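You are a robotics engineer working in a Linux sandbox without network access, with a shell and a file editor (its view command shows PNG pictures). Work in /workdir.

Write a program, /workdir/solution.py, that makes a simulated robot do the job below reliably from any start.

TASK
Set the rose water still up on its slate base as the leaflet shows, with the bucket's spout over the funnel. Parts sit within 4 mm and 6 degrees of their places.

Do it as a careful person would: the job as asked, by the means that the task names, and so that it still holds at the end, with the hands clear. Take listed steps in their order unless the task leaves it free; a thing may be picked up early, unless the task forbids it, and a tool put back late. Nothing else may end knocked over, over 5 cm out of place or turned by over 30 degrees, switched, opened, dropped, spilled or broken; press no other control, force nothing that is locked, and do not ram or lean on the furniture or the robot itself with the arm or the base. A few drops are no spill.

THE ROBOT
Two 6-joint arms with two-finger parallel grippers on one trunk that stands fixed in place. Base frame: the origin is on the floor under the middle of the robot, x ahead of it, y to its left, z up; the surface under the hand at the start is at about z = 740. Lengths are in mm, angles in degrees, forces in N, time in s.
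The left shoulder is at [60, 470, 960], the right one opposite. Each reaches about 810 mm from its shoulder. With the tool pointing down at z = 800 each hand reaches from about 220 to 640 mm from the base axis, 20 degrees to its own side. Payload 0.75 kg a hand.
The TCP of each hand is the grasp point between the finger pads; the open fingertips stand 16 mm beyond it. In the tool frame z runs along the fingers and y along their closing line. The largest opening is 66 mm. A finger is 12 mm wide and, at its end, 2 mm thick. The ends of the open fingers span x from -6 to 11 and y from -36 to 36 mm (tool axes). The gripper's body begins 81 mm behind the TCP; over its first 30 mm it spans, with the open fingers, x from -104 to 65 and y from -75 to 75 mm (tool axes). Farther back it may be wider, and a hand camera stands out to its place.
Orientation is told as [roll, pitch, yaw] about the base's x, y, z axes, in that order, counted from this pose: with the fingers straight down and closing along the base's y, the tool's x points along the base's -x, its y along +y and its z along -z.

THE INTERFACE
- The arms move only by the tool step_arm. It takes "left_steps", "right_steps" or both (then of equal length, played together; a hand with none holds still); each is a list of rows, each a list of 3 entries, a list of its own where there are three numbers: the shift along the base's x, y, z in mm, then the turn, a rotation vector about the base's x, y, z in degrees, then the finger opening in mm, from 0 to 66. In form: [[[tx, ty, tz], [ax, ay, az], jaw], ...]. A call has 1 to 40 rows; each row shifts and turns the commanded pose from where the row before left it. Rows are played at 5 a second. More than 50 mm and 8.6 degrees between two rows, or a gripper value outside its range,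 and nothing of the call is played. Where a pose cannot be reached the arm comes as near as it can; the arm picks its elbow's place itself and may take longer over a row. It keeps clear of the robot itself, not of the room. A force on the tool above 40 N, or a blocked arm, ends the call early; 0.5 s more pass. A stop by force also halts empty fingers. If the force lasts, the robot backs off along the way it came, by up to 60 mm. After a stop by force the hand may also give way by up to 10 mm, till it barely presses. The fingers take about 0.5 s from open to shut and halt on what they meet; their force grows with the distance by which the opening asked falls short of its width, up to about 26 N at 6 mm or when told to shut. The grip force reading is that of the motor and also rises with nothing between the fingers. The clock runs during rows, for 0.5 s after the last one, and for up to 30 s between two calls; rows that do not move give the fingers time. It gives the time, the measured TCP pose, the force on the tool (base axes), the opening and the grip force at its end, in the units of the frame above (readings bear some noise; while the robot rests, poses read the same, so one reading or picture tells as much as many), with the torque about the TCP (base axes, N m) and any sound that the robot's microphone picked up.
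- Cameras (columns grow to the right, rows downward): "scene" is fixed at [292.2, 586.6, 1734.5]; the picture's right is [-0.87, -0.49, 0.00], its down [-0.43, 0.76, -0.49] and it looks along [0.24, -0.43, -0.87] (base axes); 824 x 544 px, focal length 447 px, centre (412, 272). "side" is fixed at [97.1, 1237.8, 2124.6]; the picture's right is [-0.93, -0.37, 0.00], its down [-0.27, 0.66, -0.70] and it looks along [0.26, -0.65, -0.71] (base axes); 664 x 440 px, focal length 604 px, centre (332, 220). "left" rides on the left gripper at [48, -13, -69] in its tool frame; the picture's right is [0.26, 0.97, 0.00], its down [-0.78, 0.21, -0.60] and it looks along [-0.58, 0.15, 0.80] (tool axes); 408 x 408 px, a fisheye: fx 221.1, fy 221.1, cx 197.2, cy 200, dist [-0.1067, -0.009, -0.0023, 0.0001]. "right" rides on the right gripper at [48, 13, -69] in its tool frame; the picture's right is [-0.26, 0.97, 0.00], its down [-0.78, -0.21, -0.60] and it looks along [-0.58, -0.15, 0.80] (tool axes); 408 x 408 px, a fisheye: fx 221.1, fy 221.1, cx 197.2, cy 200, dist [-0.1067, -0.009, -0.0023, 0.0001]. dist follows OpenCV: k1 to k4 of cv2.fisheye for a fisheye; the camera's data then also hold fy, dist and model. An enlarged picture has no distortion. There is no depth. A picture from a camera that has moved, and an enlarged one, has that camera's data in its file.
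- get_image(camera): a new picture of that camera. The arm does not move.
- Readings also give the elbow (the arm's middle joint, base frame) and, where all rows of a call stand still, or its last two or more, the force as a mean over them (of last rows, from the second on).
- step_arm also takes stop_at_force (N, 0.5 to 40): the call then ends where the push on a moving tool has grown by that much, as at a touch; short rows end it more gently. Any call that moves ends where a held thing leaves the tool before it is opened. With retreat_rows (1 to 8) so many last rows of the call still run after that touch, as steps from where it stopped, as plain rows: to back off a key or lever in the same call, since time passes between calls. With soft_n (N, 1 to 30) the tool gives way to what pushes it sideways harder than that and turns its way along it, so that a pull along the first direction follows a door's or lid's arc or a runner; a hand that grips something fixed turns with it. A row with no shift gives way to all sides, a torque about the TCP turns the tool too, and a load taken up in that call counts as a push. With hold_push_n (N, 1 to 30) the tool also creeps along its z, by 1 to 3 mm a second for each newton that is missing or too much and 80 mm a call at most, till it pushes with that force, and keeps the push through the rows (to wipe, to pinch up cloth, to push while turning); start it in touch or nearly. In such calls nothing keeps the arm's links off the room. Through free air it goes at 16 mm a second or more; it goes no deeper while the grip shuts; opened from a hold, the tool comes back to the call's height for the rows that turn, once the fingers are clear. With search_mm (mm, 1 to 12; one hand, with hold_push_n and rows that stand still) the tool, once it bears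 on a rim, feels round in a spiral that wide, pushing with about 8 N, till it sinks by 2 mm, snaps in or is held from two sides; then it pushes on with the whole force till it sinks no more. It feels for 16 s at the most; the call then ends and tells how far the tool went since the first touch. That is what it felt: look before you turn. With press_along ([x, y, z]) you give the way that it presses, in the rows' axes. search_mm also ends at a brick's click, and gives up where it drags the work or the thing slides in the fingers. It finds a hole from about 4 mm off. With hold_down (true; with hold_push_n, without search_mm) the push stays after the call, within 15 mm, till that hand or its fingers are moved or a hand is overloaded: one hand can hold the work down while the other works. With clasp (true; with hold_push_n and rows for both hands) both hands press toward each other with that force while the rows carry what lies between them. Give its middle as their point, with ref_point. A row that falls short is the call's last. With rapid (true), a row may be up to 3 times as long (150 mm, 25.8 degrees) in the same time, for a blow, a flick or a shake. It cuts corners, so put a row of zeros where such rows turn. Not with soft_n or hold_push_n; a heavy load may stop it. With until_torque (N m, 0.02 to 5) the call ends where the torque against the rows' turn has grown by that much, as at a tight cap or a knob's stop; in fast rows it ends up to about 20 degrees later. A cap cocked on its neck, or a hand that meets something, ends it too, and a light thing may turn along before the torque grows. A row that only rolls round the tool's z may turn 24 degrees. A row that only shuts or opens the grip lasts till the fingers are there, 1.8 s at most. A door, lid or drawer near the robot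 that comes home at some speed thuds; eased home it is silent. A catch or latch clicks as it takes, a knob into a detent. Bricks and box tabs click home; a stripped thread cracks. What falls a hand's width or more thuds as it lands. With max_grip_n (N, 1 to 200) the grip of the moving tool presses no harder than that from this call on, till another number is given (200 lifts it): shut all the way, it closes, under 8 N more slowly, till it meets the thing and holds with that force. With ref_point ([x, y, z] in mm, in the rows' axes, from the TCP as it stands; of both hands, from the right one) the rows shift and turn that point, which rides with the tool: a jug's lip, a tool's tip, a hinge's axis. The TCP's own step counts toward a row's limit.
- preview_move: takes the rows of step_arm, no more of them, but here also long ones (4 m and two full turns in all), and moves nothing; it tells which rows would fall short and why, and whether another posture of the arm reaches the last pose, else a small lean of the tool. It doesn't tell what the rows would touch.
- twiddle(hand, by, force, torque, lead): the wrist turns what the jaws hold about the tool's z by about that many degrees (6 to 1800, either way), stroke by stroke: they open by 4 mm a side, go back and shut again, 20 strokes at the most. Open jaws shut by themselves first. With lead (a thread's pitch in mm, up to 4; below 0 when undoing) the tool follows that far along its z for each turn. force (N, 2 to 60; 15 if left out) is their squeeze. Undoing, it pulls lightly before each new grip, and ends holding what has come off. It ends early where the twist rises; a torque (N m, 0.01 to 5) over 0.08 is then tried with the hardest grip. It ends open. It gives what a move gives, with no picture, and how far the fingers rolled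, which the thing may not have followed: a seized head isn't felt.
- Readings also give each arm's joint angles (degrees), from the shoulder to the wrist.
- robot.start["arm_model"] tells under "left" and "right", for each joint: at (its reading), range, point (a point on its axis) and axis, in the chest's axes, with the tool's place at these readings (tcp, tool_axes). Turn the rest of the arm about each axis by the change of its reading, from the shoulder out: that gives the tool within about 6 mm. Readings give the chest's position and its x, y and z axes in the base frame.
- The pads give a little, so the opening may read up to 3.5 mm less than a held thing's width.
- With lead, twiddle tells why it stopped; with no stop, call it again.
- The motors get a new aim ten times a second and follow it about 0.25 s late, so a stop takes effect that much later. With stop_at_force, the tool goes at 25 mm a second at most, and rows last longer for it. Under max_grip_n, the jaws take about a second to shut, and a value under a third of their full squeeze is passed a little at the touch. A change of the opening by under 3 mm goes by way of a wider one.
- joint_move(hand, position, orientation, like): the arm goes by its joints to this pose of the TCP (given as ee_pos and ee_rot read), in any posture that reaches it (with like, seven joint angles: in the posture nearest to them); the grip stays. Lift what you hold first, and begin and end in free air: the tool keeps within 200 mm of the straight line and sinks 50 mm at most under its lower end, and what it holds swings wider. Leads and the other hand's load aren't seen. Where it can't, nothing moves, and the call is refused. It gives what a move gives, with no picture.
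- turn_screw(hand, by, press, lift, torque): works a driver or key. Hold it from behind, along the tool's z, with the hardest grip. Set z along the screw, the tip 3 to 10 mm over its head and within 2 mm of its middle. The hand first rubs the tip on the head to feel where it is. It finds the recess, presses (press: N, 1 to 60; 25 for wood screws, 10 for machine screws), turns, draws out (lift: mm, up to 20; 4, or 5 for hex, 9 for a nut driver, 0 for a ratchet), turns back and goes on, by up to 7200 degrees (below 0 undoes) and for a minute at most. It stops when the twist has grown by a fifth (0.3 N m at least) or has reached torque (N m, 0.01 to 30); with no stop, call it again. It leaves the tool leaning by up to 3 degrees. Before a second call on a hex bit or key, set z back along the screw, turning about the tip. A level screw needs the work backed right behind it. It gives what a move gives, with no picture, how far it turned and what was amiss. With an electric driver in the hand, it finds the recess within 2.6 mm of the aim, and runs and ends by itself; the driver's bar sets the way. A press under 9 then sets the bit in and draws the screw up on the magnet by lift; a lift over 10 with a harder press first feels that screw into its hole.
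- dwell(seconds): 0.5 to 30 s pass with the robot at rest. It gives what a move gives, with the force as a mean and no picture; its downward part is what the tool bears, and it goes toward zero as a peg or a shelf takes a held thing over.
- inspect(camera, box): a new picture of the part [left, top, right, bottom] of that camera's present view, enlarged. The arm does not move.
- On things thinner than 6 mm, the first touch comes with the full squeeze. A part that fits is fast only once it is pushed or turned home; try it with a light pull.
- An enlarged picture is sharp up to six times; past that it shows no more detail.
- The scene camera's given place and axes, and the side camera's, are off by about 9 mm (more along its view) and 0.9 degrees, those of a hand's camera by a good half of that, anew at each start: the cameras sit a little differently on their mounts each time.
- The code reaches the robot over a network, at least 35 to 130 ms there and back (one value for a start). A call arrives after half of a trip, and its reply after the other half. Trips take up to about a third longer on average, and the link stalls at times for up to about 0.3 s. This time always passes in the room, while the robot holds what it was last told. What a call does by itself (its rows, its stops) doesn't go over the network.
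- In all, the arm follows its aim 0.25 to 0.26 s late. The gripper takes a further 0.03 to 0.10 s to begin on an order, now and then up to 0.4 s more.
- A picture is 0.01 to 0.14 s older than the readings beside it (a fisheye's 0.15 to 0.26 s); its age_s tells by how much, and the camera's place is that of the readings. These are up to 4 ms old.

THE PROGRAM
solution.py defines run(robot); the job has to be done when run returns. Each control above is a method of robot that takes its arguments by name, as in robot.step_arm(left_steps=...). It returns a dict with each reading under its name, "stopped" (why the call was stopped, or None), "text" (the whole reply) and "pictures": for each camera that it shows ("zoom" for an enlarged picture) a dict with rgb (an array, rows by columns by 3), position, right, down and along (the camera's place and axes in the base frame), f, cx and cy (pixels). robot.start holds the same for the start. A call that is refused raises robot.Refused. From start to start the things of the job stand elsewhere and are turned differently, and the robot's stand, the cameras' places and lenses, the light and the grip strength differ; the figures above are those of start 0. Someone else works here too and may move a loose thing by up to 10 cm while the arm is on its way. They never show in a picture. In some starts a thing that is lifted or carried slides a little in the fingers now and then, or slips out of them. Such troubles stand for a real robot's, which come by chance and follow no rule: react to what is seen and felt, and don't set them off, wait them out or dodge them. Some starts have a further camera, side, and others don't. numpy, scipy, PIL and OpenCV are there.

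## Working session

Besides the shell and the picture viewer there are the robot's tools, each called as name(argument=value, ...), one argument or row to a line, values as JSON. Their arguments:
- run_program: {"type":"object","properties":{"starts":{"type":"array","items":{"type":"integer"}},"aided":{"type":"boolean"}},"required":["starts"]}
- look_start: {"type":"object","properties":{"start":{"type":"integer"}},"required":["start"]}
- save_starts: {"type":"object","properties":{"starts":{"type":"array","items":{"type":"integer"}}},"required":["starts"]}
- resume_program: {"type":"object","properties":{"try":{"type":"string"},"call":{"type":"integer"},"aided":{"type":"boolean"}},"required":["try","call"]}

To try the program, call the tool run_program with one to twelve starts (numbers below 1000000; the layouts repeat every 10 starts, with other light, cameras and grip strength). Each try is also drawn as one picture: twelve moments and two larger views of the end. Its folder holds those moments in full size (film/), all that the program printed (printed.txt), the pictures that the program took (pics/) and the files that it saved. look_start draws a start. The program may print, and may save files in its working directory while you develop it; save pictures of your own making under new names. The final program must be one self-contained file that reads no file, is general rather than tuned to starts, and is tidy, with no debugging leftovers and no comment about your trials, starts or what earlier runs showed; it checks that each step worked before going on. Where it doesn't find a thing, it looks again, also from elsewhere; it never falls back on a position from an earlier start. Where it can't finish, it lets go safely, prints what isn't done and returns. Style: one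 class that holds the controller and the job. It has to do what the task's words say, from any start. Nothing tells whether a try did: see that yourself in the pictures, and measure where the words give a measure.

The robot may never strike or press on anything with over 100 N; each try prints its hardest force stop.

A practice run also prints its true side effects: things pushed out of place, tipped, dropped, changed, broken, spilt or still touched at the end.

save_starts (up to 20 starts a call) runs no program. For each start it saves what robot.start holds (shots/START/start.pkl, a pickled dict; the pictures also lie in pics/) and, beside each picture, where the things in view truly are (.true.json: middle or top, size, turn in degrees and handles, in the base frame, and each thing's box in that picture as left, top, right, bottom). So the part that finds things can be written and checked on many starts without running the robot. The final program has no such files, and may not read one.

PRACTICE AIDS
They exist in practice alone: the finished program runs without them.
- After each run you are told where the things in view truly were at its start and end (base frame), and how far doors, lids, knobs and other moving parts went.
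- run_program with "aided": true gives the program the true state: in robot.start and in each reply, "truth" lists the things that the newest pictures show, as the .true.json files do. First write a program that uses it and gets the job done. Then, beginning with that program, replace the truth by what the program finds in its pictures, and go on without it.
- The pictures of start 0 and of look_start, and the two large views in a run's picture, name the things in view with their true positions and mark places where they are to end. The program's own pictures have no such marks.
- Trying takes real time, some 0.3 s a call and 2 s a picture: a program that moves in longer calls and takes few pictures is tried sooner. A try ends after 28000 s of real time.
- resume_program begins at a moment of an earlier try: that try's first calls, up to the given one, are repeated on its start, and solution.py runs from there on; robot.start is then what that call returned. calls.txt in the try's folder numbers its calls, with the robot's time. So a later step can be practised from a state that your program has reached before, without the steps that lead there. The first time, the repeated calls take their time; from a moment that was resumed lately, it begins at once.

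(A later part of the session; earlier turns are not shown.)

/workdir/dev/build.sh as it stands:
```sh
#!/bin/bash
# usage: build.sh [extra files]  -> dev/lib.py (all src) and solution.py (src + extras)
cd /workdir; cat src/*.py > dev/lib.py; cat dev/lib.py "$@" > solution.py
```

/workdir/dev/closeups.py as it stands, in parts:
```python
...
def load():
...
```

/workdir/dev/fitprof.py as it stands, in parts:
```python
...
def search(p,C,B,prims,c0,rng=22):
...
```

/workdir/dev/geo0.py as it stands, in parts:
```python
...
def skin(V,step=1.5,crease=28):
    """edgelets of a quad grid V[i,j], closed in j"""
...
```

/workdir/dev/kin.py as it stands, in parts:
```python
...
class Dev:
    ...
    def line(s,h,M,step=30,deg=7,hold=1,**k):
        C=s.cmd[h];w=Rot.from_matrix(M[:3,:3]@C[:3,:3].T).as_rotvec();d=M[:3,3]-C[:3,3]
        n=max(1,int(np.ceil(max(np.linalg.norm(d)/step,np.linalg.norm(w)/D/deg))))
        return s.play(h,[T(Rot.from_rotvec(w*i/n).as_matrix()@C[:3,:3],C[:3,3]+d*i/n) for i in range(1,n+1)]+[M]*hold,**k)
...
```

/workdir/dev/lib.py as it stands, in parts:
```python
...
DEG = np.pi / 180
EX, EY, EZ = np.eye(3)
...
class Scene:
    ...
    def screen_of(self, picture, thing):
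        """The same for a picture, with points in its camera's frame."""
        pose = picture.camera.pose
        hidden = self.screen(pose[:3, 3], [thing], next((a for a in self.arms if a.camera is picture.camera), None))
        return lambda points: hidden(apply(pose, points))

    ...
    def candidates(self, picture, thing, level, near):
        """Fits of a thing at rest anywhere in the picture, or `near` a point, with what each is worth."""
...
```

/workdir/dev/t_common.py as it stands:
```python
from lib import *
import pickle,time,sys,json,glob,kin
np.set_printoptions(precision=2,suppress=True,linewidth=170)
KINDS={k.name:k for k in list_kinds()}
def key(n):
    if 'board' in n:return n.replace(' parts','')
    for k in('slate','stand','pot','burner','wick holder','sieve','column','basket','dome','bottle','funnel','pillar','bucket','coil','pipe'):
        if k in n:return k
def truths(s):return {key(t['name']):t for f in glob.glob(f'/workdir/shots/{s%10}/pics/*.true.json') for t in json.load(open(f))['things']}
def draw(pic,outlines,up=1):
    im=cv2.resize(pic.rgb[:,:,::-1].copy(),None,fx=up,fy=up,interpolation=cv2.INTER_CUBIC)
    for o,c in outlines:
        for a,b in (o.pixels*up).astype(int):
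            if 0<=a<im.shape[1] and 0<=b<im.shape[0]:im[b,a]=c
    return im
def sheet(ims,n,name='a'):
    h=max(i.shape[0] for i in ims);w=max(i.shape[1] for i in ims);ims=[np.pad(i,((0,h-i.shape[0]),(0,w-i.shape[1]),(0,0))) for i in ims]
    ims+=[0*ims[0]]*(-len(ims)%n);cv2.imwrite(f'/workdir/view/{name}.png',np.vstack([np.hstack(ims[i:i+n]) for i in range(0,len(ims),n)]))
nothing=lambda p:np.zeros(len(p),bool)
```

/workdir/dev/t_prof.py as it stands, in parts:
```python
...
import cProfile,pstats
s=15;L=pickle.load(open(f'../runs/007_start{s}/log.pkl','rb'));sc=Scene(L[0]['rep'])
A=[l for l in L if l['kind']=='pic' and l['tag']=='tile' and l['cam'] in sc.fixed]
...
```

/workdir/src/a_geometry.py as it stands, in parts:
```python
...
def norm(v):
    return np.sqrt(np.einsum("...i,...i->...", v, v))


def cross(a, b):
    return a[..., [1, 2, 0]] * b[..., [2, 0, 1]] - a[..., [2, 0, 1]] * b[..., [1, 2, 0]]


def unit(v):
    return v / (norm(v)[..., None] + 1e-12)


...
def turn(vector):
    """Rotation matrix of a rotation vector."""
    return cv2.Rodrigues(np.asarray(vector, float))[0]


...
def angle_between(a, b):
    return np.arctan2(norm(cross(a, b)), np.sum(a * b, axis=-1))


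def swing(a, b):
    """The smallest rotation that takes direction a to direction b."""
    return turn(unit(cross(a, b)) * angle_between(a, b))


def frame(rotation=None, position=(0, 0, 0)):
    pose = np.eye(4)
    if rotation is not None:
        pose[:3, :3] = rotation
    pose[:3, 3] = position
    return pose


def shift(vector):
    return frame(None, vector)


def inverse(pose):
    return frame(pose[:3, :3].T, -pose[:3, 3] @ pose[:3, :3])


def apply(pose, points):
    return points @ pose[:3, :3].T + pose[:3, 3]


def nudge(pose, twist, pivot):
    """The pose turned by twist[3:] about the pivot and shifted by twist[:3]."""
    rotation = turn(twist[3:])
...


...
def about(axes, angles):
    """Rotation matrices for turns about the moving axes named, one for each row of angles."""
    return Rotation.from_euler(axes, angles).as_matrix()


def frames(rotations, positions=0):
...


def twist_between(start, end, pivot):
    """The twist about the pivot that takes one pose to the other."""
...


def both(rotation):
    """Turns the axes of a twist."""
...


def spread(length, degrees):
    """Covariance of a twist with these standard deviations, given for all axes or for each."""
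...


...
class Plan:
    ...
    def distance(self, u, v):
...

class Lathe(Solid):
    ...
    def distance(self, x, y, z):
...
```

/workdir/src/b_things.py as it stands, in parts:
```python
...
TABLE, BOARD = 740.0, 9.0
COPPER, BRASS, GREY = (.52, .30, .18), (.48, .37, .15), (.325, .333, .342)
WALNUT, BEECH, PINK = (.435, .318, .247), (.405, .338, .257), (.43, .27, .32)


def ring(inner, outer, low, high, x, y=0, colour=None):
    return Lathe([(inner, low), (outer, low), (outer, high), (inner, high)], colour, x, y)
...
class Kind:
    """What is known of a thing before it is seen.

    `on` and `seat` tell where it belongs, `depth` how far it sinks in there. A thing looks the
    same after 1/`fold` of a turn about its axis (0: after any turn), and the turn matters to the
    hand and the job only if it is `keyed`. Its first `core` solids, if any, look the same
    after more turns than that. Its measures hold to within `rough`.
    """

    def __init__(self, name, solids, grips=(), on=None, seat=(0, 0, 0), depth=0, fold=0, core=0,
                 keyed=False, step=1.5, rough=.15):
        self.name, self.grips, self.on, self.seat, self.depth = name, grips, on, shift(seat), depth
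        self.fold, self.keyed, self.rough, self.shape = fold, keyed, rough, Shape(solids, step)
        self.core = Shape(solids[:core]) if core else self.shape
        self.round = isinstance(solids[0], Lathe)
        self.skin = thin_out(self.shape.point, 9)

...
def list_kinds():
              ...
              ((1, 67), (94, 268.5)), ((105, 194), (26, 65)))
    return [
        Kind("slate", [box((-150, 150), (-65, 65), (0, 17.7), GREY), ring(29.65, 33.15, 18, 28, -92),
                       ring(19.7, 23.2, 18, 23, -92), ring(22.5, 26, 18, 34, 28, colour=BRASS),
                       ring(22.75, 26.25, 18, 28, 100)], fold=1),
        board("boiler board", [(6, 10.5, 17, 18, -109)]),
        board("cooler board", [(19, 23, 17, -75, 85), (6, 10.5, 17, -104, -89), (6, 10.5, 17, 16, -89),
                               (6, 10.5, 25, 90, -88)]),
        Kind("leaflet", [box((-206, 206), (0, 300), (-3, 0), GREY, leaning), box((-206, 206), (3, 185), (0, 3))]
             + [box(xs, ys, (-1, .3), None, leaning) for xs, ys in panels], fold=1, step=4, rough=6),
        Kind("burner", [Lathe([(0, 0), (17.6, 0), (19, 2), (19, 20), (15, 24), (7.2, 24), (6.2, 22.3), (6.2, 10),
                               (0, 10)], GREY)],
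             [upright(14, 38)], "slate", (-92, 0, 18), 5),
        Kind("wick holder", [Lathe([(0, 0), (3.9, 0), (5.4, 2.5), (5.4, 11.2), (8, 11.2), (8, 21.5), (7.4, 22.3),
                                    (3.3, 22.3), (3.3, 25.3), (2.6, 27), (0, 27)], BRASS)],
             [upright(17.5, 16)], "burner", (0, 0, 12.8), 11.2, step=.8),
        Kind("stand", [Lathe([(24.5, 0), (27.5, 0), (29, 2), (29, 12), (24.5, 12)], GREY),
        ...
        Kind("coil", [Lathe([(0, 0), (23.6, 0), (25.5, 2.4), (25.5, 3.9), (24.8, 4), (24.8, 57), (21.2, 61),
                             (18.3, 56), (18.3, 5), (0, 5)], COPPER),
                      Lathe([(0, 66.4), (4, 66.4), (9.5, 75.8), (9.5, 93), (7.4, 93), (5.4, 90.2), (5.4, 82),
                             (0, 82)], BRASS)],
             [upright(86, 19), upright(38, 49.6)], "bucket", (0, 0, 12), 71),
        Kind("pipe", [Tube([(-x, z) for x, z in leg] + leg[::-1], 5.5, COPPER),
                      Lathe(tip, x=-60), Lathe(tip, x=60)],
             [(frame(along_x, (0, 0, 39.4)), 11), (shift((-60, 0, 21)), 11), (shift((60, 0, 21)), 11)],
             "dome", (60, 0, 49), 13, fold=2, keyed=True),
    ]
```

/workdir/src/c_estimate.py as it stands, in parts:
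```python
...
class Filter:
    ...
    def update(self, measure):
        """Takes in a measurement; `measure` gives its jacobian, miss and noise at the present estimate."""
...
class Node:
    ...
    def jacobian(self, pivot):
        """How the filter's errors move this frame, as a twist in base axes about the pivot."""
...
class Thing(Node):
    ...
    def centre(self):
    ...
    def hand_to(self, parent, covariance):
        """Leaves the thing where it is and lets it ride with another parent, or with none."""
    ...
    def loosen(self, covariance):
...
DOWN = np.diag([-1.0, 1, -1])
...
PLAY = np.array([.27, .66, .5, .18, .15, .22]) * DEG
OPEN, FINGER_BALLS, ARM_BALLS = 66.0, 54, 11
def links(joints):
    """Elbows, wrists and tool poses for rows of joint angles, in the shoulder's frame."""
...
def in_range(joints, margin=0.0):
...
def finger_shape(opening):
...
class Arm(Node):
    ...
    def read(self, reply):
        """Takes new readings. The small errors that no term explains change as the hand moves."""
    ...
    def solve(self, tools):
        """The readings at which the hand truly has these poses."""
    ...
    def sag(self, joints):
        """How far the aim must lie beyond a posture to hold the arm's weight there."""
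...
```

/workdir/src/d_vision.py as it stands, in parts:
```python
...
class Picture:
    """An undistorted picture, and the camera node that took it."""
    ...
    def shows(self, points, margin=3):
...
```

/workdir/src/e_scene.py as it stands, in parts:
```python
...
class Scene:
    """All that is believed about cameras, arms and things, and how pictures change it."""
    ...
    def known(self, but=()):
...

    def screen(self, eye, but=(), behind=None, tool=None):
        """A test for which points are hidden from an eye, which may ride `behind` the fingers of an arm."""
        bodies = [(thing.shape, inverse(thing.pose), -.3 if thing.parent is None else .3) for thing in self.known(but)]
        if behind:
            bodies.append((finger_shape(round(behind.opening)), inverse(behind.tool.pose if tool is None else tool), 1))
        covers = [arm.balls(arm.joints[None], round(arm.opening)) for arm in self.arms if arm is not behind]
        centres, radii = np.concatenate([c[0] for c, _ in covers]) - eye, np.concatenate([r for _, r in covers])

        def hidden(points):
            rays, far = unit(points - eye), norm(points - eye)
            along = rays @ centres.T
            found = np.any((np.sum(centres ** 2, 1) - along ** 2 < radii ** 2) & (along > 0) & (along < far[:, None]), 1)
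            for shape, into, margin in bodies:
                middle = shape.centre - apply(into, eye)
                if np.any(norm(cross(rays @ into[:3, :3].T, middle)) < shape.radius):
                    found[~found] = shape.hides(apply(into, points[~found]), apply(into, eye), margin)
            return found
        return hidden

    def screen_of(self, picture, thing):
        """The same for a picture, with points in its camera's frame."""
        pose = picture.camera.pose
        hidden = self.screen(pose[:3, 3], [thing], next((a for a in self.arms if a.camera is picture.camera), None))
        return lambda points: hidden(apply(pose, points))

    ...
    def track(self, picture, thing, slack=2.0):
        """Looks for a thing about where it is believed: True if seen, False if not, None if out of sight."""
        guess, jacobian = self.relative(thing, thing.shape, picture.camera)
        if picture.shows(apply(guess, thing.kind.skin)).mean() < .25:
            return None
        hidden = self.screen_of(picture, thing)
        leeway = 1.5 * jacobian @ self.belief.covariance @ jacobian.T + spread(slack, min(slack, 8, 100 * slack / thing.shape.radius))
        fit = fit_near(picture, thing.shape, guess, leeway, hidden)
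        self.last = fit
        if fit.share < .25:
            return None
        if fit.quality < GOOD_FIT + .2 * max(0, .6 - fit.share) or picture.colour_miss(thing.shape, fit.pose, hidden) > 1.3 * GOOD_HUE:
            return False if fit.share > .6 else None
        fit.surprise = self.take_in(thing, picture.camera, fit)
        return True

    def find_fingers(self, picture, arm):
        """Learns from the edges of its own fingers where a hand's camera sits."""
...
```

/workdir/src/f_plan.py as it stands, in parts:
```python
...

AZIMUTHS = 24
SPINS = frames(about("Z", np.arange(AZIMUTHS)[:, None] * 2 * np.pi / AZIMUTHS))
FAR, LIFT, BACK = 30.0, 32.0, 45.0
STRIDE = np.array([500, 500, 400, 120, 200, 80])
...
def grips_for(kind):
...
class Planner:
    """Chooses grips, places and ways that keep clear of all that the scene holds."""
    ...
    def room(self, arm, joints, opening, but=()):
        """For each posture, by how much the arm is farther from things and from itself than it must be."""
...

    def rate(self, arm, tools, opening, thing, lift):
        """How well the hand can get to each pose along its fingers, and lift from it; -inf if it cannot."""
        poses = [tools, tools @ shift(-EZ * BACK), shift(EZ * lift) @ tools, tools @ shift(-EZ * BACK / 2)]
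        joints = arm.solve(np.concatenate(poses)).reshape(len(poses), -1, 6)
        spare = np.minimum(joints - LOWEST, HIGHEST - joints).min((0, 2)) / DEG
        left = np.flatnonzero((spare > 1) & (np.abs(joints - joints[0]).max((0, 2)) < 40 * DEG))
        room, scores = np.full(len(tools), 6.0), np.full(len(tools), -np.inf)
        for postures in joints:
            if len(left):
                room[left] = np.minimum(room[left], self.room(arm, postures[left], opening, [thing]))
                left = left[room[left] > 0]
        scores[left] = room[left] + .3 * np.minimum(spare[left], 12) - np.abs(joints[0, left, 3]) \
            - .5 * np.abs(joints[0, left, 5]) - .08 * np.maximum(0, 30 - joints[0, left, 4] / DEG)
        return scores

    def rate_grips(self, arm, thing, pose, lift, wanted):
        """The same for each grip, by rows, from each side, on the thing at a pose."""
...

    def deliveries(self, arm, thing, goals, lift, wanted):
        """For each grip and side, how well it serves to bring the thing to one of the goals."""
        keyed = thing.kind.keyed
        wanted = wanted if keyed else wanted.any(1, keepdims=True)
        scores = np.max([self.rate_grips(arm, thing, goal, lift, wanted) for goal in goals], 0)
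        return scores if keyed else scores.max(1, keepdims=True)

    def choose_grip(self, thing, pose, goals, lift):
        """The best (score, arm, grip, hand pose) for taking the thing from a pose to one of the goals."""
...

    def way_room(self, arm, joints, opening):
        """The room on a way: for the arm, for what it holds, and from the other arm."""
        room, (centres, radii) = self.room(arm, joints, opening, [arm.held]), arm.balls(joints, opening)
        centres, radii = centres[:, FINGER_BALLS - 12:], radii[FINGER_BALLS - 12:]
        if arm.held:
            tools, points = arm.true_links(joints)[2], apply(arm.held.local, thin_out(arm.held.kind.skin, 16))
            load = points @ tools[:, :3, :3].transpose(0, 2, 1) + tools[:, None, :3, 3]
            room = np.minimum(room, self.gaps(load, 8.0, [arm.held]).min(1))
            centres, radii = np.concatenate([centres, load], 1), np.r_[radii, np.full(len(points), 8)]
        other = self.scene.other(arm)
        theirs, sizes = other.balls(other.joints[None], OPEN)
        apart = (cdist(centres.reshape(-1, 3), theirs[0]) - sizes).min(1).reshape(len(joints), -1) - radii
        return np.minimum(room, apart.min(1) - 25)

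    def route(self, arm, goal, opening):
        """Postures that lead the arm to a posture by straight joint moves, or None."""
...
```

```bash
cd /workdir; python - <<'E'
p='/workdir/src/b_things.py';s=open(p).read()
s=s.replace('''    `on` and `seat` tell where it belongs, `depth` how far it sinks in there. A thing looks the
    same after''','''    `on` names what it stands in when it is in place, and the point of that where each of its `feet`
    lies then; `depth` is how far it sinks in there. A thing looks the
    same after''')
s=s.replace('''grips=(), on=None, seat=(0, 0, 0), depth=0, fold=0, core=0,
                 keyed=False, step=1.5, rough=.15):
        self.name, self.grips, self.on, self.seat, self.depth = name, grips, on, shift(seat), depth
''','''grips=(), on=None, depth=0, feet=((0, 0, 0),), fold=0, core=0,
                 keyed=False, step=1.5, rough=.15):
        self.name, self.grips, self.on, self.depth, self.feet = name, grips, on, depth, np.array(feet, float)
        self.turns = SPINS[::AZIMUTHS // fold] if keyed else SPINS
''')
import re
s=re.sub(r'"(slate|burner|stand|pot|column|bottle|pillar|bucket)", (\(-?\d+, 0, [\d.]+\)), ',r'{"\1": \2}, ',s)
s=s.replace('"dome", (60, 0, 49), 13, fold=2','{"dome": (0, 0, 49), "coil": (0, 0, 81.8)}, 13, ((-60, 0, 0), (60, 0, 0)), fold=2')
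s=s.replace('[box((-206, 206), (0, 300), (-3, 0), GREY, leaning), box((-206, 206), (3, 185), (0, 3))]','[box((-206, 206), (3, 185), (0, 3)), box((-206, 206), (0, 300), (-3, 0), GREY, leaning)]')
s=s.replace('''WALNUT, BEECH, PINK = (.435, .318, .247), (.405, .338, .257), (.43, .27, .32)
''','''WALNUT, BEECH, PINK = (.435, .318, .247), (.405, .338, .257), (.43, .27, .32)
AZIMUTHS = 24
SPINS = frames(about("Z", np.arange(AZIMUTHS)[:, None] * 2 * np.pi / AZIMUTHS))
''')
open(p,'w').write(s)

p='/workdir/src/f_plan.py';s=open(p).read()
s=s.replace('''AZIMUTHS = 24
SPINS = frames(about("Z", np.arange(AZIMUTHS)[:, None] * 2 * np.pi / AZIMUTHS))
''','')
a=s.index('    def deliveries');b=s.index('    def way_room')
s=s[:a]+'''    def choose_grip(self, thing, pose, goal, lift):
        """The best (score, arm, grip, hand pose) for taking the thing from a pose to the goal, or None."""
        kind, grips, best = thing.kind, grips_for(thing.kind), None
        if not kind.keyed:
            pose = pose @ frame(turn(EZ * np.arctan2(pose[2, 1], pose[2, 0])))
        own = np.array([grip.tools for grip in grips])
        costs = [[grip.cost] for grip in grips] + np.abs(own[..., 2, 0] + .45)
        for tool in thing.failed:
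            costs += 4 * (np.sum((pose @ own)[..., :3, :3] * tool[:3, :3], (2, 3)) > 2.75)
        for arm in self.scene.arms:
            scores = self.rate_grips(arm, thing, pose, LIFT, True) - costs
            wanted = np.isfinite(scores)
            if kind.keyed:
                scores += np.max([self.rate_grips(arm, thing, goal @ spin, lift, wanted) for spin in kind.turns], 0)
            else:
                scores += self.rate_grips(arm, thing, goal, lift, wanted.any(1, keepdims=True)).max(1, keepdims=True)
            row, side = np.unravel_index(np.argmax(scores), scores.shape)
            if scores[row, side] > (best[0] if best else -np.inf):
                best = scores[row, side], arm, grips[row], pose @ own[row, side]
        return best

    def choose_turn(self, arm, goal, lift):
        """How the goal is best turned about its axis for the thing as it now lies in the hand, or None."""
        thing = arm.held
        tools = goal @ thing.kind.turns @ inverse(thing.local)
        scores = self.rate(arm, tools, arm.grip.opening, thing, lift, -1.5)
        scores -= .002 * norm(STRIDE * (arm.solve(tools) - arm.joints))
        return thing.kind.turns[np.argmax(scores)] if np.isfinite(scores.max()) else None

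    def stopovers(self, thing):
        """Poses upright on a free spot from which one grip takes the thing to its seat, and how well."""
        kind, seat = thing.kind, self.scene.seat(thing)
        places = np.stack(np.meshgrid(np.arange(370, 661, 20), np.arange(-400, 401, 20), [0.0]), -1).reshape(-1, 3)
        places[:, 2] = self.scene.ground(places)
        others = np.vstack([apply(other.pose, other.kind.skin) for other in self.scene.known([thing])])
        free = cdist(places[:, :2], others[:, :2]).min(1) - np.abs(kind.skin[:, :2]).max()
        free[places[:, 2] > TABLE + BOARD] = 0
        worth = np.minimum(free, 50) - .15 * norm(places[:, :2] - [450, 0])
        for _ in range(12):
            best = np.argmax(np.where(free > 10, worth, -np.inf))
            if free[best] <= 10:
                return
            free[norm(places - places[best]) < 45] = 0
            for pose in shift(places[best]) @ (SPINS[:AZIMUTHS // kind.fold:3] if kind.keyed else SPINS[:1]):
                onward = self.choose_grip(thing, pose, seat, kind.depth + HOVER)
                if onward:
                    yield onward[0], pose

    def plan(self, thing):
        """(arm, grip, hand pose, stopover): how to take the thing to its seat, or else to a stopover."""
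        direct = self.choose_grip(thing, thing.pose, self.scene.seat(thing), thing.kind.depth + HOVER)
        if direct:
            return *direct[1:], None
        found = []
        for score, pose in self.stopovers(thing):
            first = self.choose_grip(thing, thing.pose, pose, HOVER)
            if first:
                found.append((score + first[0] - .3 * len(found), *first[1:], pose))
            if len(found) >= 5:
                break
        return max(found, key=lambda one: one[0])[1:] if found else None

'''+s[b:]
s=s.replace("FAR, LIFT, BACK = 30.0, 32.0, 45.0","FAR, LIFT, BACK, HOVER = 30.0, 32.0, 45.0, 25.0")
s=s.replace("def rate(self, arm, tools, opening, thing, lift):","def rate(self, arm, tools, opening, thing, lift, least=0.0):").replace("left = left[room[left] > 0]","left = left[room[left] > least]")
s=s.replace("left = np.flatnonzero((spare > 1)","left = np.flatnonzero((spare > 1 + least)")
open(p,'w').write(s)

p='/workdir/src/e_scene.py';s=open(p).read()
s=s.replace('''    def screen(self, eye''','''    def other(self, arm):
        return self.arms[arm is self.arms[0]]

    def supports(self, thing):
        return [self.things[name] for name in thing.kind.on]

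    def ground(self, points):
        """The height of the table, board or slate under each point."""
        heights = np.full(len(points), TABLE)
        for thing in self.known(self.parts):
            slab, (x, y, _) = thing.shape.solids[0], apply(inverse(thing.pose), points).T
            heights[slab.distance(x, y, np.ones_like(x)) < 0] = TABLE + slab.grid[..., 2].max()
        return heights

    def sockets(self, thing):
        """Where the feet of a thing belong."""
        return np.array([apply(self.things[name].pose, np.array(point)) for name, point in thing.kind.on.items()])

    def seat(self, thing):
        """Where a thing belongs: upright, and along the slate or from one of its sockets to the other."""
        sockets = self.sockets(thing)
        x, y, _ = sockets[1] - sockets[0] if len(sockets) > 1 else self.things["slate"].pose[:3, 0]
        return frame(turn(EZ * np.arctan2(y, x)), sockets.mean(0))

    @staticmethod
    def offset(thing, goal):
        """How far the feet of a thing are beside and above the goal, and by what angle it is turned from it."""
        kind, pose = thing.kind, thing.pose
        goal = max(goal @ kind.turns, key=lambda turned: turned[:3, 0] @ pose[:3, 0])
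        miss = apply(pose, kind.feet) - apply(goal, kind.feet)
        angles = angle_between(pose[:3, :3].T, goal[:3, :3].T)
        return norm(miss[:, :2]).max(), miss[:, 2].max(), angles.max() if kind.keyed else angles[2]

    def doubt(self, thing, node, point):
        """The standard error of a point of a thing as seen from another frame, in its worst direction."""
        rows = (thing.jacobian(point) - node.jacobian(point))[:3]
        return np.sqrt(np.linalg.eigvalsh(rows @ self.belief.covariance @ rows.T)[-1])

    def note_resting(self, thing):
        """Takes in that a loose thing touches the flat under it."""
        def measure():
            points = apply(thing.pose, thing.shape.point[::3])
            gaps = points[:, 2] - self.ground(points)
            return thing.jacobian(points[np.argmin(gaps)])[2:3], -gaps.min(keepdims=True), np.array([[.6 ** 2]])
        if abs(measure()[1][0]) < 4.5:
            self.belief.update(measure)

    def note_pinched(self, thing, arm):
        """Takes in that the fingers have shut on a thing: they hold it midway, square to their closing line."""
        def measure():
            site, tool = thing.pose @ arm.grip.site, arm.tool.pose
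            closing, rows = tool[:3, 1], thing.jacobian(site[:3, 3]) - arm.tool.jacobian(site[:3, 3])
            return (np.array([closing @ rows[:3], cross(site[:3, 2], closing) @ rows[3:]]),
                    -np.array([site[:3, 3] - tool[:3, 3], site[:3, 2]]) @ closing, np.diag([.5, 1.5 * DEG]) ** 2)
        axes = both(arm.tool.pose[:3, :3])
        thing.hand_to(arm.tool, axes @ spread((1.5, 5, 1.5), 5) @ axes.T)
        self.belief.update(measure)

    def note_seated(self, thing):
        """Takes in that a thing stands upright in its socket."""
        support = self.supports(thing)[0]

        def measure():
            socket, pose = self.sockets(thing)[0], thing.pose
            foot, own = apply(pose, thing.kind.feet), thing.jacobian(socket)
            return (np.vstack([(own - support.jacobian(socket))[:3], own[3:5]]),
                    np.r_[socket - foot[np.argmin(norm(foot - socket))], cross(pose[:3, 2], EZ)[:2]],
                    spread((.8, .8, .5), .5)[:5, :5])
        thing.hand_to(support, spread(.01, .01))
        self.belief.update(measure)
        thing.seated = True

    def window(self, name, points, margin):
        """The part of a camera's picture that shows the points with a margin in mm, or None."""
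        lens, points = self.lenses[name], apply(inverse(self.cameras[name].pose), points)
        size, scale = np.array(lens["rgb"].shape[1::-1]), 1 / np.maximum(points[:, 2], 1)
        if lens.get("model") == "fisheye":
            angle = angle_between(points, EZ)
            scale = angle * np.polyval(np.r_[lens["dist"][::-1], 1], angle ** 2) / (norm(points[:, :2]) + 1e-9)
            points, scale = points[angle < 55 * DEG], scale[angle < 55 * DEG]
        pixels = lens["f"] * points[:, :2] * scale[:, None] + [lens["cx"], lens["cy"]]
        keep = np.all((pixels > 0) & (pixels < size), 1) & (points[:, 2] > 20)
        if not keep.any():
            return None
        pixels, pad = pixels[keep], margin * lens["f"] / norm(points[keep])[:, None]
        low, high = (pixels - pad).min(0), (pixels + pad).max(0)
        half = size * np.clip(np.max((high - low) / size), 1 / 6, 1) / 2
        middle = np.clip((low + high) / 2, half, size - half)
        return np.r_[middle - half, middle + half].round().astype(int).tolist()

    def sighted(self, name, thing, points):
        """The share of these points of a thing that nothing else hides from a camera."""
        camera = self.cameras[name]
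        return 1 - self.screen(camera.pose[:3, 3], [thing], self.carrier(camera))(points).mean()

    def carrier(self, camera):
        return next((arm for arm in self.arms if arm.camera is camera), None)

    def screen(self, eye''')
s=s.replace("next((a for a in self.arms if a.camera is picture.camera), None))","self.carrier(picture.camera))")
s=s.replace('''        if picture.shows(apply(guess, thing.kind.skin)).mean() < .25:
            return None''','''        least = min(.22, 10 / thing.shape.radius)
        if picture.shows(apply(guess, thing.kind.skin)).mean() < least:
            return None''')
s=s.replace("if fit.share < .25:","if fit.share < least:")
open(p,'w').write(s)
E
cat > src/g_job.py <<'E'


# ------------------------------------------------------------------------- job

class Trouble(Exception):
    """A step did not work."""


def hand_pose(position, heading, lean):
    """The hand at a place with its fingers leaning from straight down toward a heading, in degrees."""
    return frame(about("ZY", [heading * DEG, -lean * DEG]) @ DOWN, position)


class StillBuilder:
    """Holds the robot's controls and builds the still with them."""

    def __init__(self, robot):
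        self.robot, self.scene = robot, Scene(robot.start)
        self.planner = Planner(self.scene)

    # -- moving

    def take_readings(self, reply):
        for arm in self.scene.arms:
            arm.read(reply)

    def anchor(self, arm):
        """Gives the motors a known aim, where the arm now is."""
        aim = arm.joints + arm.sag(arm.joints)
        pose, s = arm.shoulder @ links(aim[None])[2][0], arm.side
        try:
            self.take_readings(self.robot.joint_move(
                hand=arm.name, position=pose[:3, 3].tolist(),
                orientation=Rotation.from_matrix(pose[:3, :3] @ DOWN).as_euler("xyz", degrees=True).tolist(),
                like=np.insert(aim / DEG * [-s, 1, 1, -s, 1, -s], 2, 0).tolist()))
            arm.aim, arm.adrift = aim, False
        except self.robot.Refused:
            pass

    def play(self, arm, aims, jaws):
        """Sends the motors through the aims, one to a row."""
        poses, rows = links(np.vstack([arm.aim, aims]))[2], []
        for a, b, jaw in zip(poses, poses[1:], jaws):
            twist = twist_between(a, b, a[:3, 3])
            parts = int(max(norm(twist[:3]) / 48, norm(twist[3:]) / (8.4 * DEG))) + 1
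            rows += [[(twist[:3] / parts).tolist(), (twist[3:] / parts / DEG).tolist(), float(jaw)]] * parts
        arm.aim, arm.jaw = aims[-1], jaws[-1]
        for first in range(0, len(rows), 40):
            reply = self.robot.step_arm(**{arm.name + "_steps": rows[first:first + 40]})
            self.take_readings(reply)
            if reply["stopped"]:
                arm.aim, arm.adrift = arm.joints + arm.sag(arm.joints), True
                raise Trouble(f"the {arm.name} arm was stopped: {reply['stopped']}")

    def follow(self, arm, legs, pace, free):
        """Moves along legs, each a run of postures, easing in and out; in `free` air it learns from the miss."""
        aims = []
        for leg in legs:
            steps = np.diff(links(leg)[2][:, :3, 3], axis=0)
            rows = 1.57 * len(steps) * max(norm(steps).max() / pace, norm(np.diff(leg, axis=0)).max() / (9 * DEG))
            play = PLAY * np.clip((leg[-1] - leg[0]) / (.15 * DEG), -1, 1)
            for place in (1 - np.cos(np.linspace(0, np.pi, int(rows) + 4)[1:])) / 2 * len(steps):
                joints = np.array([np.interp(place, range(len(leg)), angles) for angles in leg.T])
                aims.append(joints + arm.sag(joints) + play)
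        self.play(arm, aims + aims[-1:] * 2, [arm.jaw] * (len(aims) + 2))
        miss = legs[-1][-1] - arm.joints
        if np.abs(miss).max() > 3 * DEG:
            arm.adrift = True
        elif free:
            arm.sag_bias = np.clip(arm.sag_bias + .35 * miss, -1.5 * DEG, 1.5 * DEG)

    def reach(self, arm, pose, pace=14, free=True):
        """Takes the hand straight to a pose near by."""
        start = arm.tool.pose
        twist = twist_between(start, pose, start[:3, 3])
        leg = arm.solve(np.array([nudge(start, share * twist, start[:3, 3]) for share in np.linspace(0, 1, 7)]))
        if not in_range(leg[1:], -6 * DEG).all() or np.abs(np.diff(leg, axis=0)).max() > 15 * DEG:
            raise Trouble(f"a place is beyond the {arm.name} arm's reach")
        self.follow(arm, [leg], pace, free)

    def travel(self, arm, joints, opening=None):
        """Takes the arm to a posture by a way that is clear."""
        if arm.adrift:
            self.anchor(arm)
        arm.jaw = arm.jaw if opening is None else opening
        path = self.planner.route(arm, joints, round(arm.grip.width if arm.held else arm.jaw))
        if path is None:
            raise Trouble(f"no clear way was found for the {arm.name} arm")
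        self.follow(arm, [np.linspace(a, b, 7) for a, b in zip(path, path[1:])], 32 if arm.held else 44, True)
        if arm.adrift:
            raise Trouble(f"the {arm.name} arm did not get where it was sent")

    def park(self, arm):
        joints = arm.solve(hand_pose((290, 530 * arm.side, 1090), 14 * arm.side, 15)[None])[0]
        if np.abs(joints - arm.joints).max() > 8 * DEG:
            self.travel(arm, joints)

    def work_jaws(self, arm, openings):
        self.play(arm, [arm.aim] * len(openings), openings)

    # -- looking

    def photograph(self, name, box):
        return Picture(self.robot.inspect(camera=name, box=box)["pictures"]["zoom"], self.scene.cameras[name])

    def look(self, name, things, points, slack=2.0):
        """Looks at the points with a camera, and there for each of the things; gives what `track` tells."""
        camera = self.scene.cameras[name]
        box = self.scene.window(name, points, 6 + 2 * slack + 2 * self.scene.doubt(things[0], camera, points.mean(0)))
        if box is None:
            return [None] * len(things)
        picture = self.photograph(name, box)
        return [self.scene.track(picture, thing, slack) for thing in things]

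    def look_at(self, name, thing, others=(), slack=2.0):
        """Whether a camera sees the thing about where it is believed; it also takes in the others."""
        return self.look(name, [thing, *others], apply(thing.pose, thing.kind.skin), slack)[0]

    def look_at_seat(self, name, thing, slack=1.0):
        """Looks at a thing and at its sockets together; tells which of them were seen."""
        scene, things = self.scene, [thing] + self.scene.supports(thing)
        spots = [apply(one.pose, one.kind.skin) for one in things]
        spots[1:] = [points[norm(points - socket) < 70] for points, socket in zip(spots[1:], scene.sockets(thing))]
        if name in scene.fixed and min(scene.sighted(name, *one) for one in zip(things, spots)) < .3:
            return [None] * len(things)
        return self.look(name, things, np.vstack(spots), slack)

    def calibrate_fingers(self, arm, opening):
        """Looks at the hand's own fingertips at an opening."""
        if abs(arm.opening - opening) > 3:
            self.work_jaws(arm, [opening] * 4)
        tips = finger_shape(round(arm.opening)).point
        box = self.scene.window(arm.name, apply(arm.tool.pose, tips[tips[:, 2] > -20]), 9)
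        return self.scene.find_fingers(self.photograph(arm.name, box), arm)

    # -- handling

    def neighbours(self, thing):
        return [other for other in self.scene.known([thing])
                if other.shape.distance(apply(inverse(other.pose), thing.centre[None]))[0] < 90 and other.kind.rough < 1]

    def pick(self, thing, arm, grip, tool):
        """Looks at the thing on the way in, pinches it and lifts it."""
        scene, planner, own = self.scene, self.planner, inverse(thing.pose) @ tool
        self.park(scene.other(arm))
        starts = arm.solve(np.array([tool @ shift(-EZ * back) for back in (95, 70, BACK)]))
        usable = in_range(starts) & (planner.room(arm, starts, grip.opening) > 3) | [False, False, True]
        self.travel(arm, starts[np.argmax(usable)], grip.opening)
        for back in (32, 12):
            if not (self.look_at(arm.name, thing, self.neighbours(thing)) or self.look_at(arm.name, thing, slack=8)):
                thing.known = False
                raise Trouble(f"the {thing.name} is not where it was")
            scene.note_resting(thing)
            now = thing.pose @ own
            if norm(now[:3, 3] - tool[:3, 3]) > 25 or planner.rate(arm, now[None], grip.opening, thing, LIFT, -1.5) < -99:
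                raise Trouble(f"the {thing.name} needs another grip")
            self.reach(arm, now @ shift(-EZ * back))
        for back, limits in ((12, (2.5, 1.8, 5)), (0, (2.2, 4, 2.2))):
            for _ in range(4):
                goal = thing.pose @ own @ shift(-EZ * back)
                if np.all(np.abs(apply(inverse(goal), arm.tool.pose[:3, 3])) < limits):
                    break
                self.reach(arm, goal, 8, back > 0)
        self.work_jaws(arm, list(np.linspace(grip.opening, max(grip.width - 8, 0), 6)[1:]) + [0] * 3)
        thing.failed.append(tool)
        if not -5 < arm.opening - grip.width < 2.5:
            thing.loosen(spread(4, 6))
            raise Trouble(f"the fingers did not close squarely on the {thing.name}")
        arm.held, arm.grip, thing.seated = thing, grip, False
        in_socket = scene.offset(thing, scene.seat(thing))[0] < 15
        scene.note_pinched(thing, arm)
        self.reach(arm, shift(EZ * (thing.kind.depth + HOVER if in_socket else LIFT)) @ arm.tool.pose, 10)
        self.find_in_hand(arm)

    def find_in_hand(self, arm):
        """Sees how the thing lies in the fingers; it may have slid, or swung about their closing line."""
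        thing = arm.held
        if arm.opening < arm.grip.width - 6:
            raise Trouble(f"the {thing.name} left the fingers")
        for slack in (1.5, 5):
            if self.look_at(arm.name, thing, slack=slack):
                return
        raise Trouble(f"the {thing.name} was not seen in the hand")

    def let_go(self, arm):
        """Opens the fingers gently and draws the hand back along them."""
        thing, opening = arm.held, arm.grip.opening
        self.work_jaws(arm, list(np.linspace(max(arm.opening - 3, 0), opening, 5)) + [opening])
        arm.held = None
        thing.hand_to(None, spread(1.5, 2))
        self.reach(arm, arm.tool.pose @ shift(-EZ * BACK))

    def set_down(self, arm, pose):
        """Stands the held thing on a free spot."""
        thing, spin = arm.held, self.planner.choose_turn(arm, pose, HOVER)
        if spin is None:
            raise Trouble(f"the {thing.name} cannot be set down as it lies in the hand")
        self.travel(arm, arm.solve((shift(EZ * HOVER) @ pose @ spin @ inverse(thing.local))[None])[0])
        for height in (6, 0, -.5, -1.5):
            if height > -1:
                self.find_in_hand(arm)
            self.reach(arm, shift(EZ * height) @ pose @ spin @ inverse(thing.local), 8, height > 0)
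            if self.scene.offset(thing, pose)[1] < .8:
                break
        self.let_go(arm)
        thing.failed.clear()
        if not self.look_at(arm.name, thing, slack=3):
            thing.known = False

    def insert(self, arm):
        """Lowers the held thing into its socket in small steps, each checked by eye."""
        scene, thing = self.scene, arm.held
        depth = thing.kind.depth
        spin = self.planner.choose_turn(arm, scene.seat(thing), depth + HOVER)
        if spin is None:
            raise Trouble(f"the {thing.name} cannot be put in as it lies in the hand")

        def hand_at(height):
            return shift(EZ * height) @ scene.seat(thing) @ spin @ inverse(thing.local)

        self.travel(arm, arm.solve(hand_at(depth + HOVER)[None])[0])
        for support in scene.supports(thing):
            support.loosen(spread((.4, .4, .02), (.02, .02, .1)))
        wanted = depth + HOVER
        for _ in range(24):
            seen = self.look_at_seat(arm.name, thing)
            if not seen[0]:
                self.find_in_hand(arm)
            if wanted > depth and (wanted > depth + 10 or not all(seen)):
                for name in scene.fixed:
                    self.look_at_seat(name, thing)
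            aside, height, lean = scene.offset(thing, scene.seat(thing))
            self.trace(f"wanted {wanted:.1f} aside {aside:.1f} height {height:.1f} lean {lean / DEG:.1f} seen {seen}")
            if height < 1.5 and aside < 3.5:
                return self.let_go(arm)
            if height < depth - 3.5 and aside < 3.5:
                wanted = max(height - 22, -1)
            elif wanted < depth or height > depth + 9 or aside > 1.7:
                wanted = depth + 5
            else:
                wanted = max(depth - 6, -1)
            self.reach(arm, hand_at(wanted), 8, wanted > depth)
        raise Trouble(f"the {thing.name} does not go in")

    def check_seated(self, thing, arm):
        """Whether the thing is seen to stand in its place."""
        scene = self.scene
        seen = [self.look_at_seat(name, thing, 2.5)[0] for name in [arm.name] + scene.fixed]
        aside, height, lean = scene.offset(thing, scene.seat(thing))
        self.trace(f"check aside {aside:.1f} height {height:.1f} lean {lean / DEG:.1f} seen {seen}")
        if not any(seen):
            thing.known = False
        elif aside < 3 and abs(height) < 2.5 and lean < 4 * DEG:
            scene.note_seated(thing)
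        return thing.seated

    def recover(self):
        """Leaves both hands empty and clear after a step has gone wrong."""
        for arm in self.scene.arms:
            if arm.held:
                self.let_go(arm)
            elif self.planner.room(arm, arm.joints[None], round(arm.opening))[0] < 3:
                self.work_jaws(arm, [min(OPEN, arm.opening + 16)] * 4)
                self.reach(arm, arm.tool.pose @ shift(-EZ * BACK))

    def install(self, thing):
        """Brings one part to its place, and tries again where a step does not work."""
        for _ in range(5):
            try:
                if not thing.known:
                    self.search(thing)
                plan = self.planner.plan(thing)
                if plan is None:
                    raise Trouble(f"no grip was found for the {thing.name}")
                arm, grip, tool, stopover = plan
                self.pick(thing, arm, grip, tool)
                if stopover is not None:
                    self.set_down(arm, stopover)
                    continue
                self.insert(arm)
                if self.check_seated(thing, arm):
                    return
            except Trouble as trouble:
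                print(trouble)
                self.recover()
        raise Trouble(f"the {thing.name} is not in its place")

    def calibrate(self, arm):
        """Looks at the slate from a few postures, which shows how the arm's readings err."""
        scene, slate = self.scene, self.scene.things["slate"]
        self.park(scene.other(arm))
        for number, joints in enumerate(self.planner.viewpoints(arm, slate, 3, 300)):
            self.travel(arm, joints)
            self.calibrate_fingers(arm, (OPEN, 24, OPEN)[number])
            self.look_at(arm.name, slate, scene.known([slate]))
E
cat >> src/f_plan.py <<'E'

    def viewpoints(self, arm, thing, count, distance):
        """Up to `count` postures from which the hand's camera has clear and different views of a thing."""
        scene, target = self.scene, thing.centre
        mount, window = arm.camera.local, unit(np.array([-.25, .06 * arm.side, .97]))
        angles = self.chance.uniform((-180, 5, -100), (180, 70, 100), (500, 3)) * DEG * [1, -1, 1]
        turns = about("ZYZ", angles) @ DOWN @ swing(window, EZ)
        sights = turns @ window
        eyes = target - distance * self.chance.uniform(.8, 1.4, (len(sights), 1)) * sights
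        joints = arm.solve(frames(turns, eyes - turns @ mount[:3, 3]))
        usable = np.flatnonzero(in_range(joints, 5 * DEG))
        usable = usable[self.room(arm, joints[usable], OPEN) > 15] if len(usable) else usable
        worth = -.001 * norm(STRIDE * (joints - arm.joints)) - .3 * np.abs(joints[:, 3]) - .002 * norm(eyes - target)
        points, found = apply(thing.pose, thing.kind.skin[::1 + len(thing.kind.skin) // 40]), []
        while len(usable) and len(found) < count:
            best = usable[np.argmax(worth[usable])]
            usable = usable[usable != best]
            if scene.screen(eyes[best], [thing], arms=[scene.other(arm)])(points).mean() < .4:
                found.append(joints[best])
                worth -= 3 * np.exp(-angle_between(sights, sights[best]) / (25 * DEG))
        return found
E
python - <<'E'
p='/workdir/src/e_scene.py';s=open(p).read()
s=s.replace("def screen(self, eye, but=(), behind=None, tool=None):","def screen(self, eye, but=(), behind=None, arms=None):")
s=s.replace("inverse(behind.tool.pose if tool is None else tool), 1))","inverse(behind.tool.pose), 1))")
s=s.replace("for arm in self.arms if arm is not behind]","for arm in arms or self.arms if arm is not behind]")
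open(p,'w').write(s)
E
grep -n '{"' src/b_things.py | cut -c1-150; cat shots/0/pics/000_scene.true.json | head -c 1200
```

```text
83:             [upright(14, 38)], {"slate": (-92, 0, 18)}, 5),
86:             [upright(17.5, 16)], {"burner": (0, 0, 12.8)}, 11.2, step=.8),
89:             [upright(50, 58)], {"slate": (-92, 0, 18)}, 10, fold=6, core=2),
93:             [upright(71, 52)], {"stand": (0, 0, 44.3)}, 11.7),
96:             [upright(21, 12)], {"pot": (0, 0, 62.3)}, 15.7),
99:             [upright(61, 52), upright(42, 52)], {"pot": (0, 0, 66.2)}, 11.8),
102:             [upright(52, 12), upright(18, 45)], {"column": (0, 0, 27.5)}, 44.5),
106:             [upright(56.5, 19), upright(24, 58)], {"column": (0, 0, 60.1)}, 11.9),
109:             [upright(85.5, 17.6), upright(50, 44)], {"slate": (100, 0, 18)}, 10),
112:             [upright(38.5, 44)], {"bottle": (0, 0, 75)}, 17),
115:             [upright(130, 52), upright(100, 31.8), upright(72, 31.8)], {"slate": (28, 0, 18)}, 16),
120:             [upright(70, 58), upright(48, 58)], {"pillar": (0, 0, 125.8)}, 10.2, fold=1, core=1, keyed=True),
125:             [upright(86, 19), upright(38, 49.6)], {"bucket": (0, 0, 12)}, 71),
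129:             {"dome": (0, 0, 49), "coil": (0, 0, 81.8)}, 13, ((-60, 0, 0), (60, 0, 0)), fold=2, keyed=True),
{"time_s": 0.0, "things": [{"name": "slate still base", "centre": [510.0, -20.0, 757.0], "size": [300.0, 130.0, 34.0], "yaw": -90.0, "tilt": 0, "foot_top_z": [740.0, 774.0], "box": [399, 203, 496, 311]}, {"name": "spirit burner", "centre": [366.0, 314.0, 761.0], "size": [38.0, 38.0, 24.0], "yaw": 114.0, "tilt": 0, "foot_top_z": [749.0, 773.0], "box": [429, 380, 447, 400]}, {"name": "brass wick holder", "centre": [391.0, 88.0, 753.0], "size": [16.0, 16.0, 27.0], "yaw": 150.0, "tilt": 0, "foot_top_z": [740.0, 767.0]}, {"name": "black pot stand", "centre": [506.0, 487.0, 768.0], "size": [58.0, 58.0, 56.0], "yaw": 179.0, "tilt": 0, "foot_top_z": [740.0, 796.0], "box": [322, 410, 354, 444]}, {"name": "copper pot", "centre": [527.0, 209.0, 788.0], "size": [88.0, 88.0, 78.0], "yaw": -71.0, "tilt": 0, "foot_top_z": [749.0, 827.0], "box": [380, 295, 417, 333]}, {"name": "sieve plate", "centre": [625.0, 261.0, 760.0], "size": [46.0, 46.0, 27.0], "yaw": -4.0, "tilt": 19, "foot_top_z": [739.0, 781.0], "box": [345, 311, 363, 327]}, {"name": "copper column", "centre": [446.0, 367.0, 785.0], "size": [53.0, 53.0, 72.0], "yaw": -76.0, "tilt": 0, "foot_top_z": [749.0, 821.0], "box": [380, 373, 406, 
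```

```bash
cd /workdir/dev; export OMP_NUM_THREADS=1 OPENBLAS_NUM_THREADS=1; ./build.sh; cat > t_why.py <<'E'
from t_common import *
ims=[]
for a in sys.argv[1:]:
    s,n=a.split(':');s=int(s);n=n.replace('_',' ')
    L=pickle.load(open(f'../runs/007_start{s}/log.pkl','rb'));sc=Scene(L[0]['rep'])
    A=[l for l in L if l['kind']=='pic' and l['tag']=='tile' and l['cam'] in sc.fixed]
    for a in sc.arms:a.read(A[0]['rep'])
    c=np.array(truths(s)[n]['centre']);t=sc.things[n]
    for l in A:
        P=Picture(l['pic'],sc.cameras[l['cam']]);x=apply(inverse(P.camera.pose),c)
        if not P.shows(x,20):continue
        out=[(round(f.peak,2),round(f.quality,2),round(f.share,2),round(f.miss,2),int(norm(apply(P.camera.pose@f.pose,t.shape.centre)-c))) for w,_,_,_,f in sc.candidates(P,t,0,None)]
        u,v=P.pixels(x).astype(int);r=int(70*P.f/x[2]);im=np.pad(P.rgb,((r,r),(r,r),(0,0)))[v:v+2*r,u:u+2*r,::-1]
        print(len(ims),s,n,l['cam'],'%.2f px/mm'%(P.f/x[2]),'hid %.1f'%sc.screen_of(P,t)(x[None]+np.random.randn(30,3)*10).mean(),[tuple(map(float,o)) for o in out]);im=cv2.resize(im,(200,200));cv2.putText(im,str(len(ims)),(3,15),0,.6,(0,255,0));ims.append(im)
sheet(ims,8)
E
python t_why.py 10:pot 10:wick_holder 11:coil 11:sieve 14:stand 14:column 15:stand 15:bucket 15:pillar 16:basket 17:stand 18:stand 18:basket 19:stand 19:sieve 12:basket 13:funnel
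```

```text
0 10 pot scene 1.39 px/mm hid 1.0 []
1 10 pot scene 1.07 px/mm hid 1.0 []
2 10 pot scene 0.97 px/mm hid 1.0 []
3 10 pot side 0.88 px/mm hid 1.0 []
4 10 pot side 0.77 px/mm hid 1.0 []
5 10 wick holder scene 1.32 px/mm hid 1.0 [(0.47, 0.33, 1.0, 0.07, 431.0)]
6 10 wick holder scene 1.02 px/mm hid 1.0 []
7 10 wick holder scene 0.93 px/mm hid 1.0 []
8 10 wick holder side 1.01 px/mm hid 1.0 []
9 10 wick holder side 0.86 px/mm hid 1.0 [(0.51, 0.35, 0.8, 0.09, 384.0)]
10 10 wick holder side 0.75 px/mm hid 1.0 []
11 11 coil scene 1.37 px/mm hid 0.0 [(0.48, 0.46, 1.0, 0.05, 43.0)]
12 11 coil scene 1.24 px/mm hid 0.0 [(0.5, 0.5, 1.0, 0.07, 45.0)]
13 11 coil side 1.09 px/mm hid 0.0 [(0.52, 0.48, 1.0, 0.07, 15.0)]
14 11 sieve scene 1.26 px/mm hid 0.0 [(0.47, 0.67, 1.0, 0.05, 39.0)]
15 11 sieve scene 1.01 px/mm hid 0.0 [(0.49, 0.66, 1.0, 0.06, 40.0)]
16 11 sieve side 0.94 px/mm hid 0.0 [(0.45, 0.56, 1.0, 0.05, 13.0)]
17 11 sieve side 0.84 px/mm hid 0.0 [(0.46, 0.59, 1.0, 0.05, 14.0)]
18 14 stand scene 1.27 px/mm hid 1.0 []
19 14 stand scene 1.06 px/mm hid 1.0 []
20 14 stand side 1.24 px/mm hid 0.6 []
21 14 stand side 0.94 px/mm hid 0.8 []
22 14 column scene 1.21 px/mm hid 1.0 []
23 14 column scene 1.01 px/mm hid 1.0 []
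24 14 column side 1.30 px/mm hid 0.0 [(0.47, 0.59, 0.88, 0.1, 11.0)]
25 14 column side 0.99 px/mm hid 0.0 [(0.62, 0.65, 1.0, 0.06, 9.0)]
26 15 stand scene 1.29 px/mm hid 0.0 []
27 15 stand scene 0.98 px/mm hid 0.0 []
28 15 stand scene 1.07 px/mm hid 0.0 []
29 15 stand side 0.94 px/mm hid 0.0 []
30 15 stand side 0.81 px/mm hid 0.0 []
31 15 stand side 0.73 px/mm hid 0.0 []
32 15 bucket scene 1.20 px/mm hid 0.0 []
33 15 bucket side 0.96 px/mm hid 0.0 []
34 15 bucket side 0.84 px/mm hid 0.0 []
35 15 pillar scene 1.12 px/mm hid 0.0 []
36 15 pillar side 0.92 px/mm hid 0.0 [(0.55, 0.78, 1.0, 0.01, 21.0)]
37 16 basket scene 0.90 px/mm hid 0.0 []
38 16 basket scene 1.05 px/mm hid 0.0 [(0.43, 0.48, 1.0, 0.06, 30.0)]
39 16 basket side 0.90 px/mm hid 1.0 []
40 16 basket side 0.80 px/mm hid 1.0 []
41 17 stand scene 1.38 px/mm hid 0.0 []
42 17 stand scene 1.22 px/mm hid 0.0 []
43 17 stand side 1.04 px/mm hid 0.0 []
44 17 stand side 0.90 px/mm hid 0.0 []
45 18 stand scene 1.10 px/mm hid 0.0 []
46 18 stand side 0.94 px/mm hid 0.0 []
47 18 basket scene 1.17 px/mm hid 0.1 [(0.36, 0.39, 0.74, 0.07, 19.0)]
48 18 basket scene 0.95 px/mm hid 0.0 [(0.41, 0.43, 0.79, 0.07, 19.0)]
49 18 basket side 0.76 px/mm hid 0.0 [(0.43, 0.4, 1.0, 0.07, 11.0)]
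50 18 basket side 0.80 px/mm hid 0.0 [(0.42, 0.47, 1.0, 0.04, 9.0)]
51 18 basket side 0.94 px/mm hid 0.0 [(0.41, 0.41, 1.0, 0.07, 13.0)]
52 19 stand scene 1.07 px/mm hid 1.0 []
53 19 stand scene 0.96 px/mm hid 1.0 []
54 19 stand side 0.90 px/mm hid 0.0 []
55 19 stand side 0.90 px/mm hid 0.0 [(0.44, 0.47, 1.0, 0.07, 11.0)]
56 19 sieve scene 1.01 px/mm hid 1.0 []
57 19 sieve scene 0.90 px/mm hid 1.0 []
58 19 sieve side 0.97 px/mm hid 0.0 []
59 19 sieve side 0.97 px/mm hid 0.0 []
60 12 basket scene 1.10 px/mm hid 0.0 [(0.36, 0.45, 1.0, 0.09, 34.0)]
61 12 basket scene 1.18 px/mm hid 0.0 [(0.32, 0.42, 1.0, 0.1, 28.0)]
62 12 basket side 0.91 px/mm hid 0.0 []
63 12 basket side 1.07 px/mm hid 0.0 [(0.22, 0.56, 1.0, 0.01, 9.0)]
64 13 funnel scene 1.50 px/mm hid 1.0 []
65 13 funnel scene 1.23 px/mm hid 1.0 []
66 13 funnel side 0.84 px/mm hid 0.0 [(0.52, 0.68, 1.0, 0.01, 8.0)]
67 13 funnel side 0.70 px/mm hid 0.0 [(0.6, 0.42, 1.0, 0.08, 224.0)]
```

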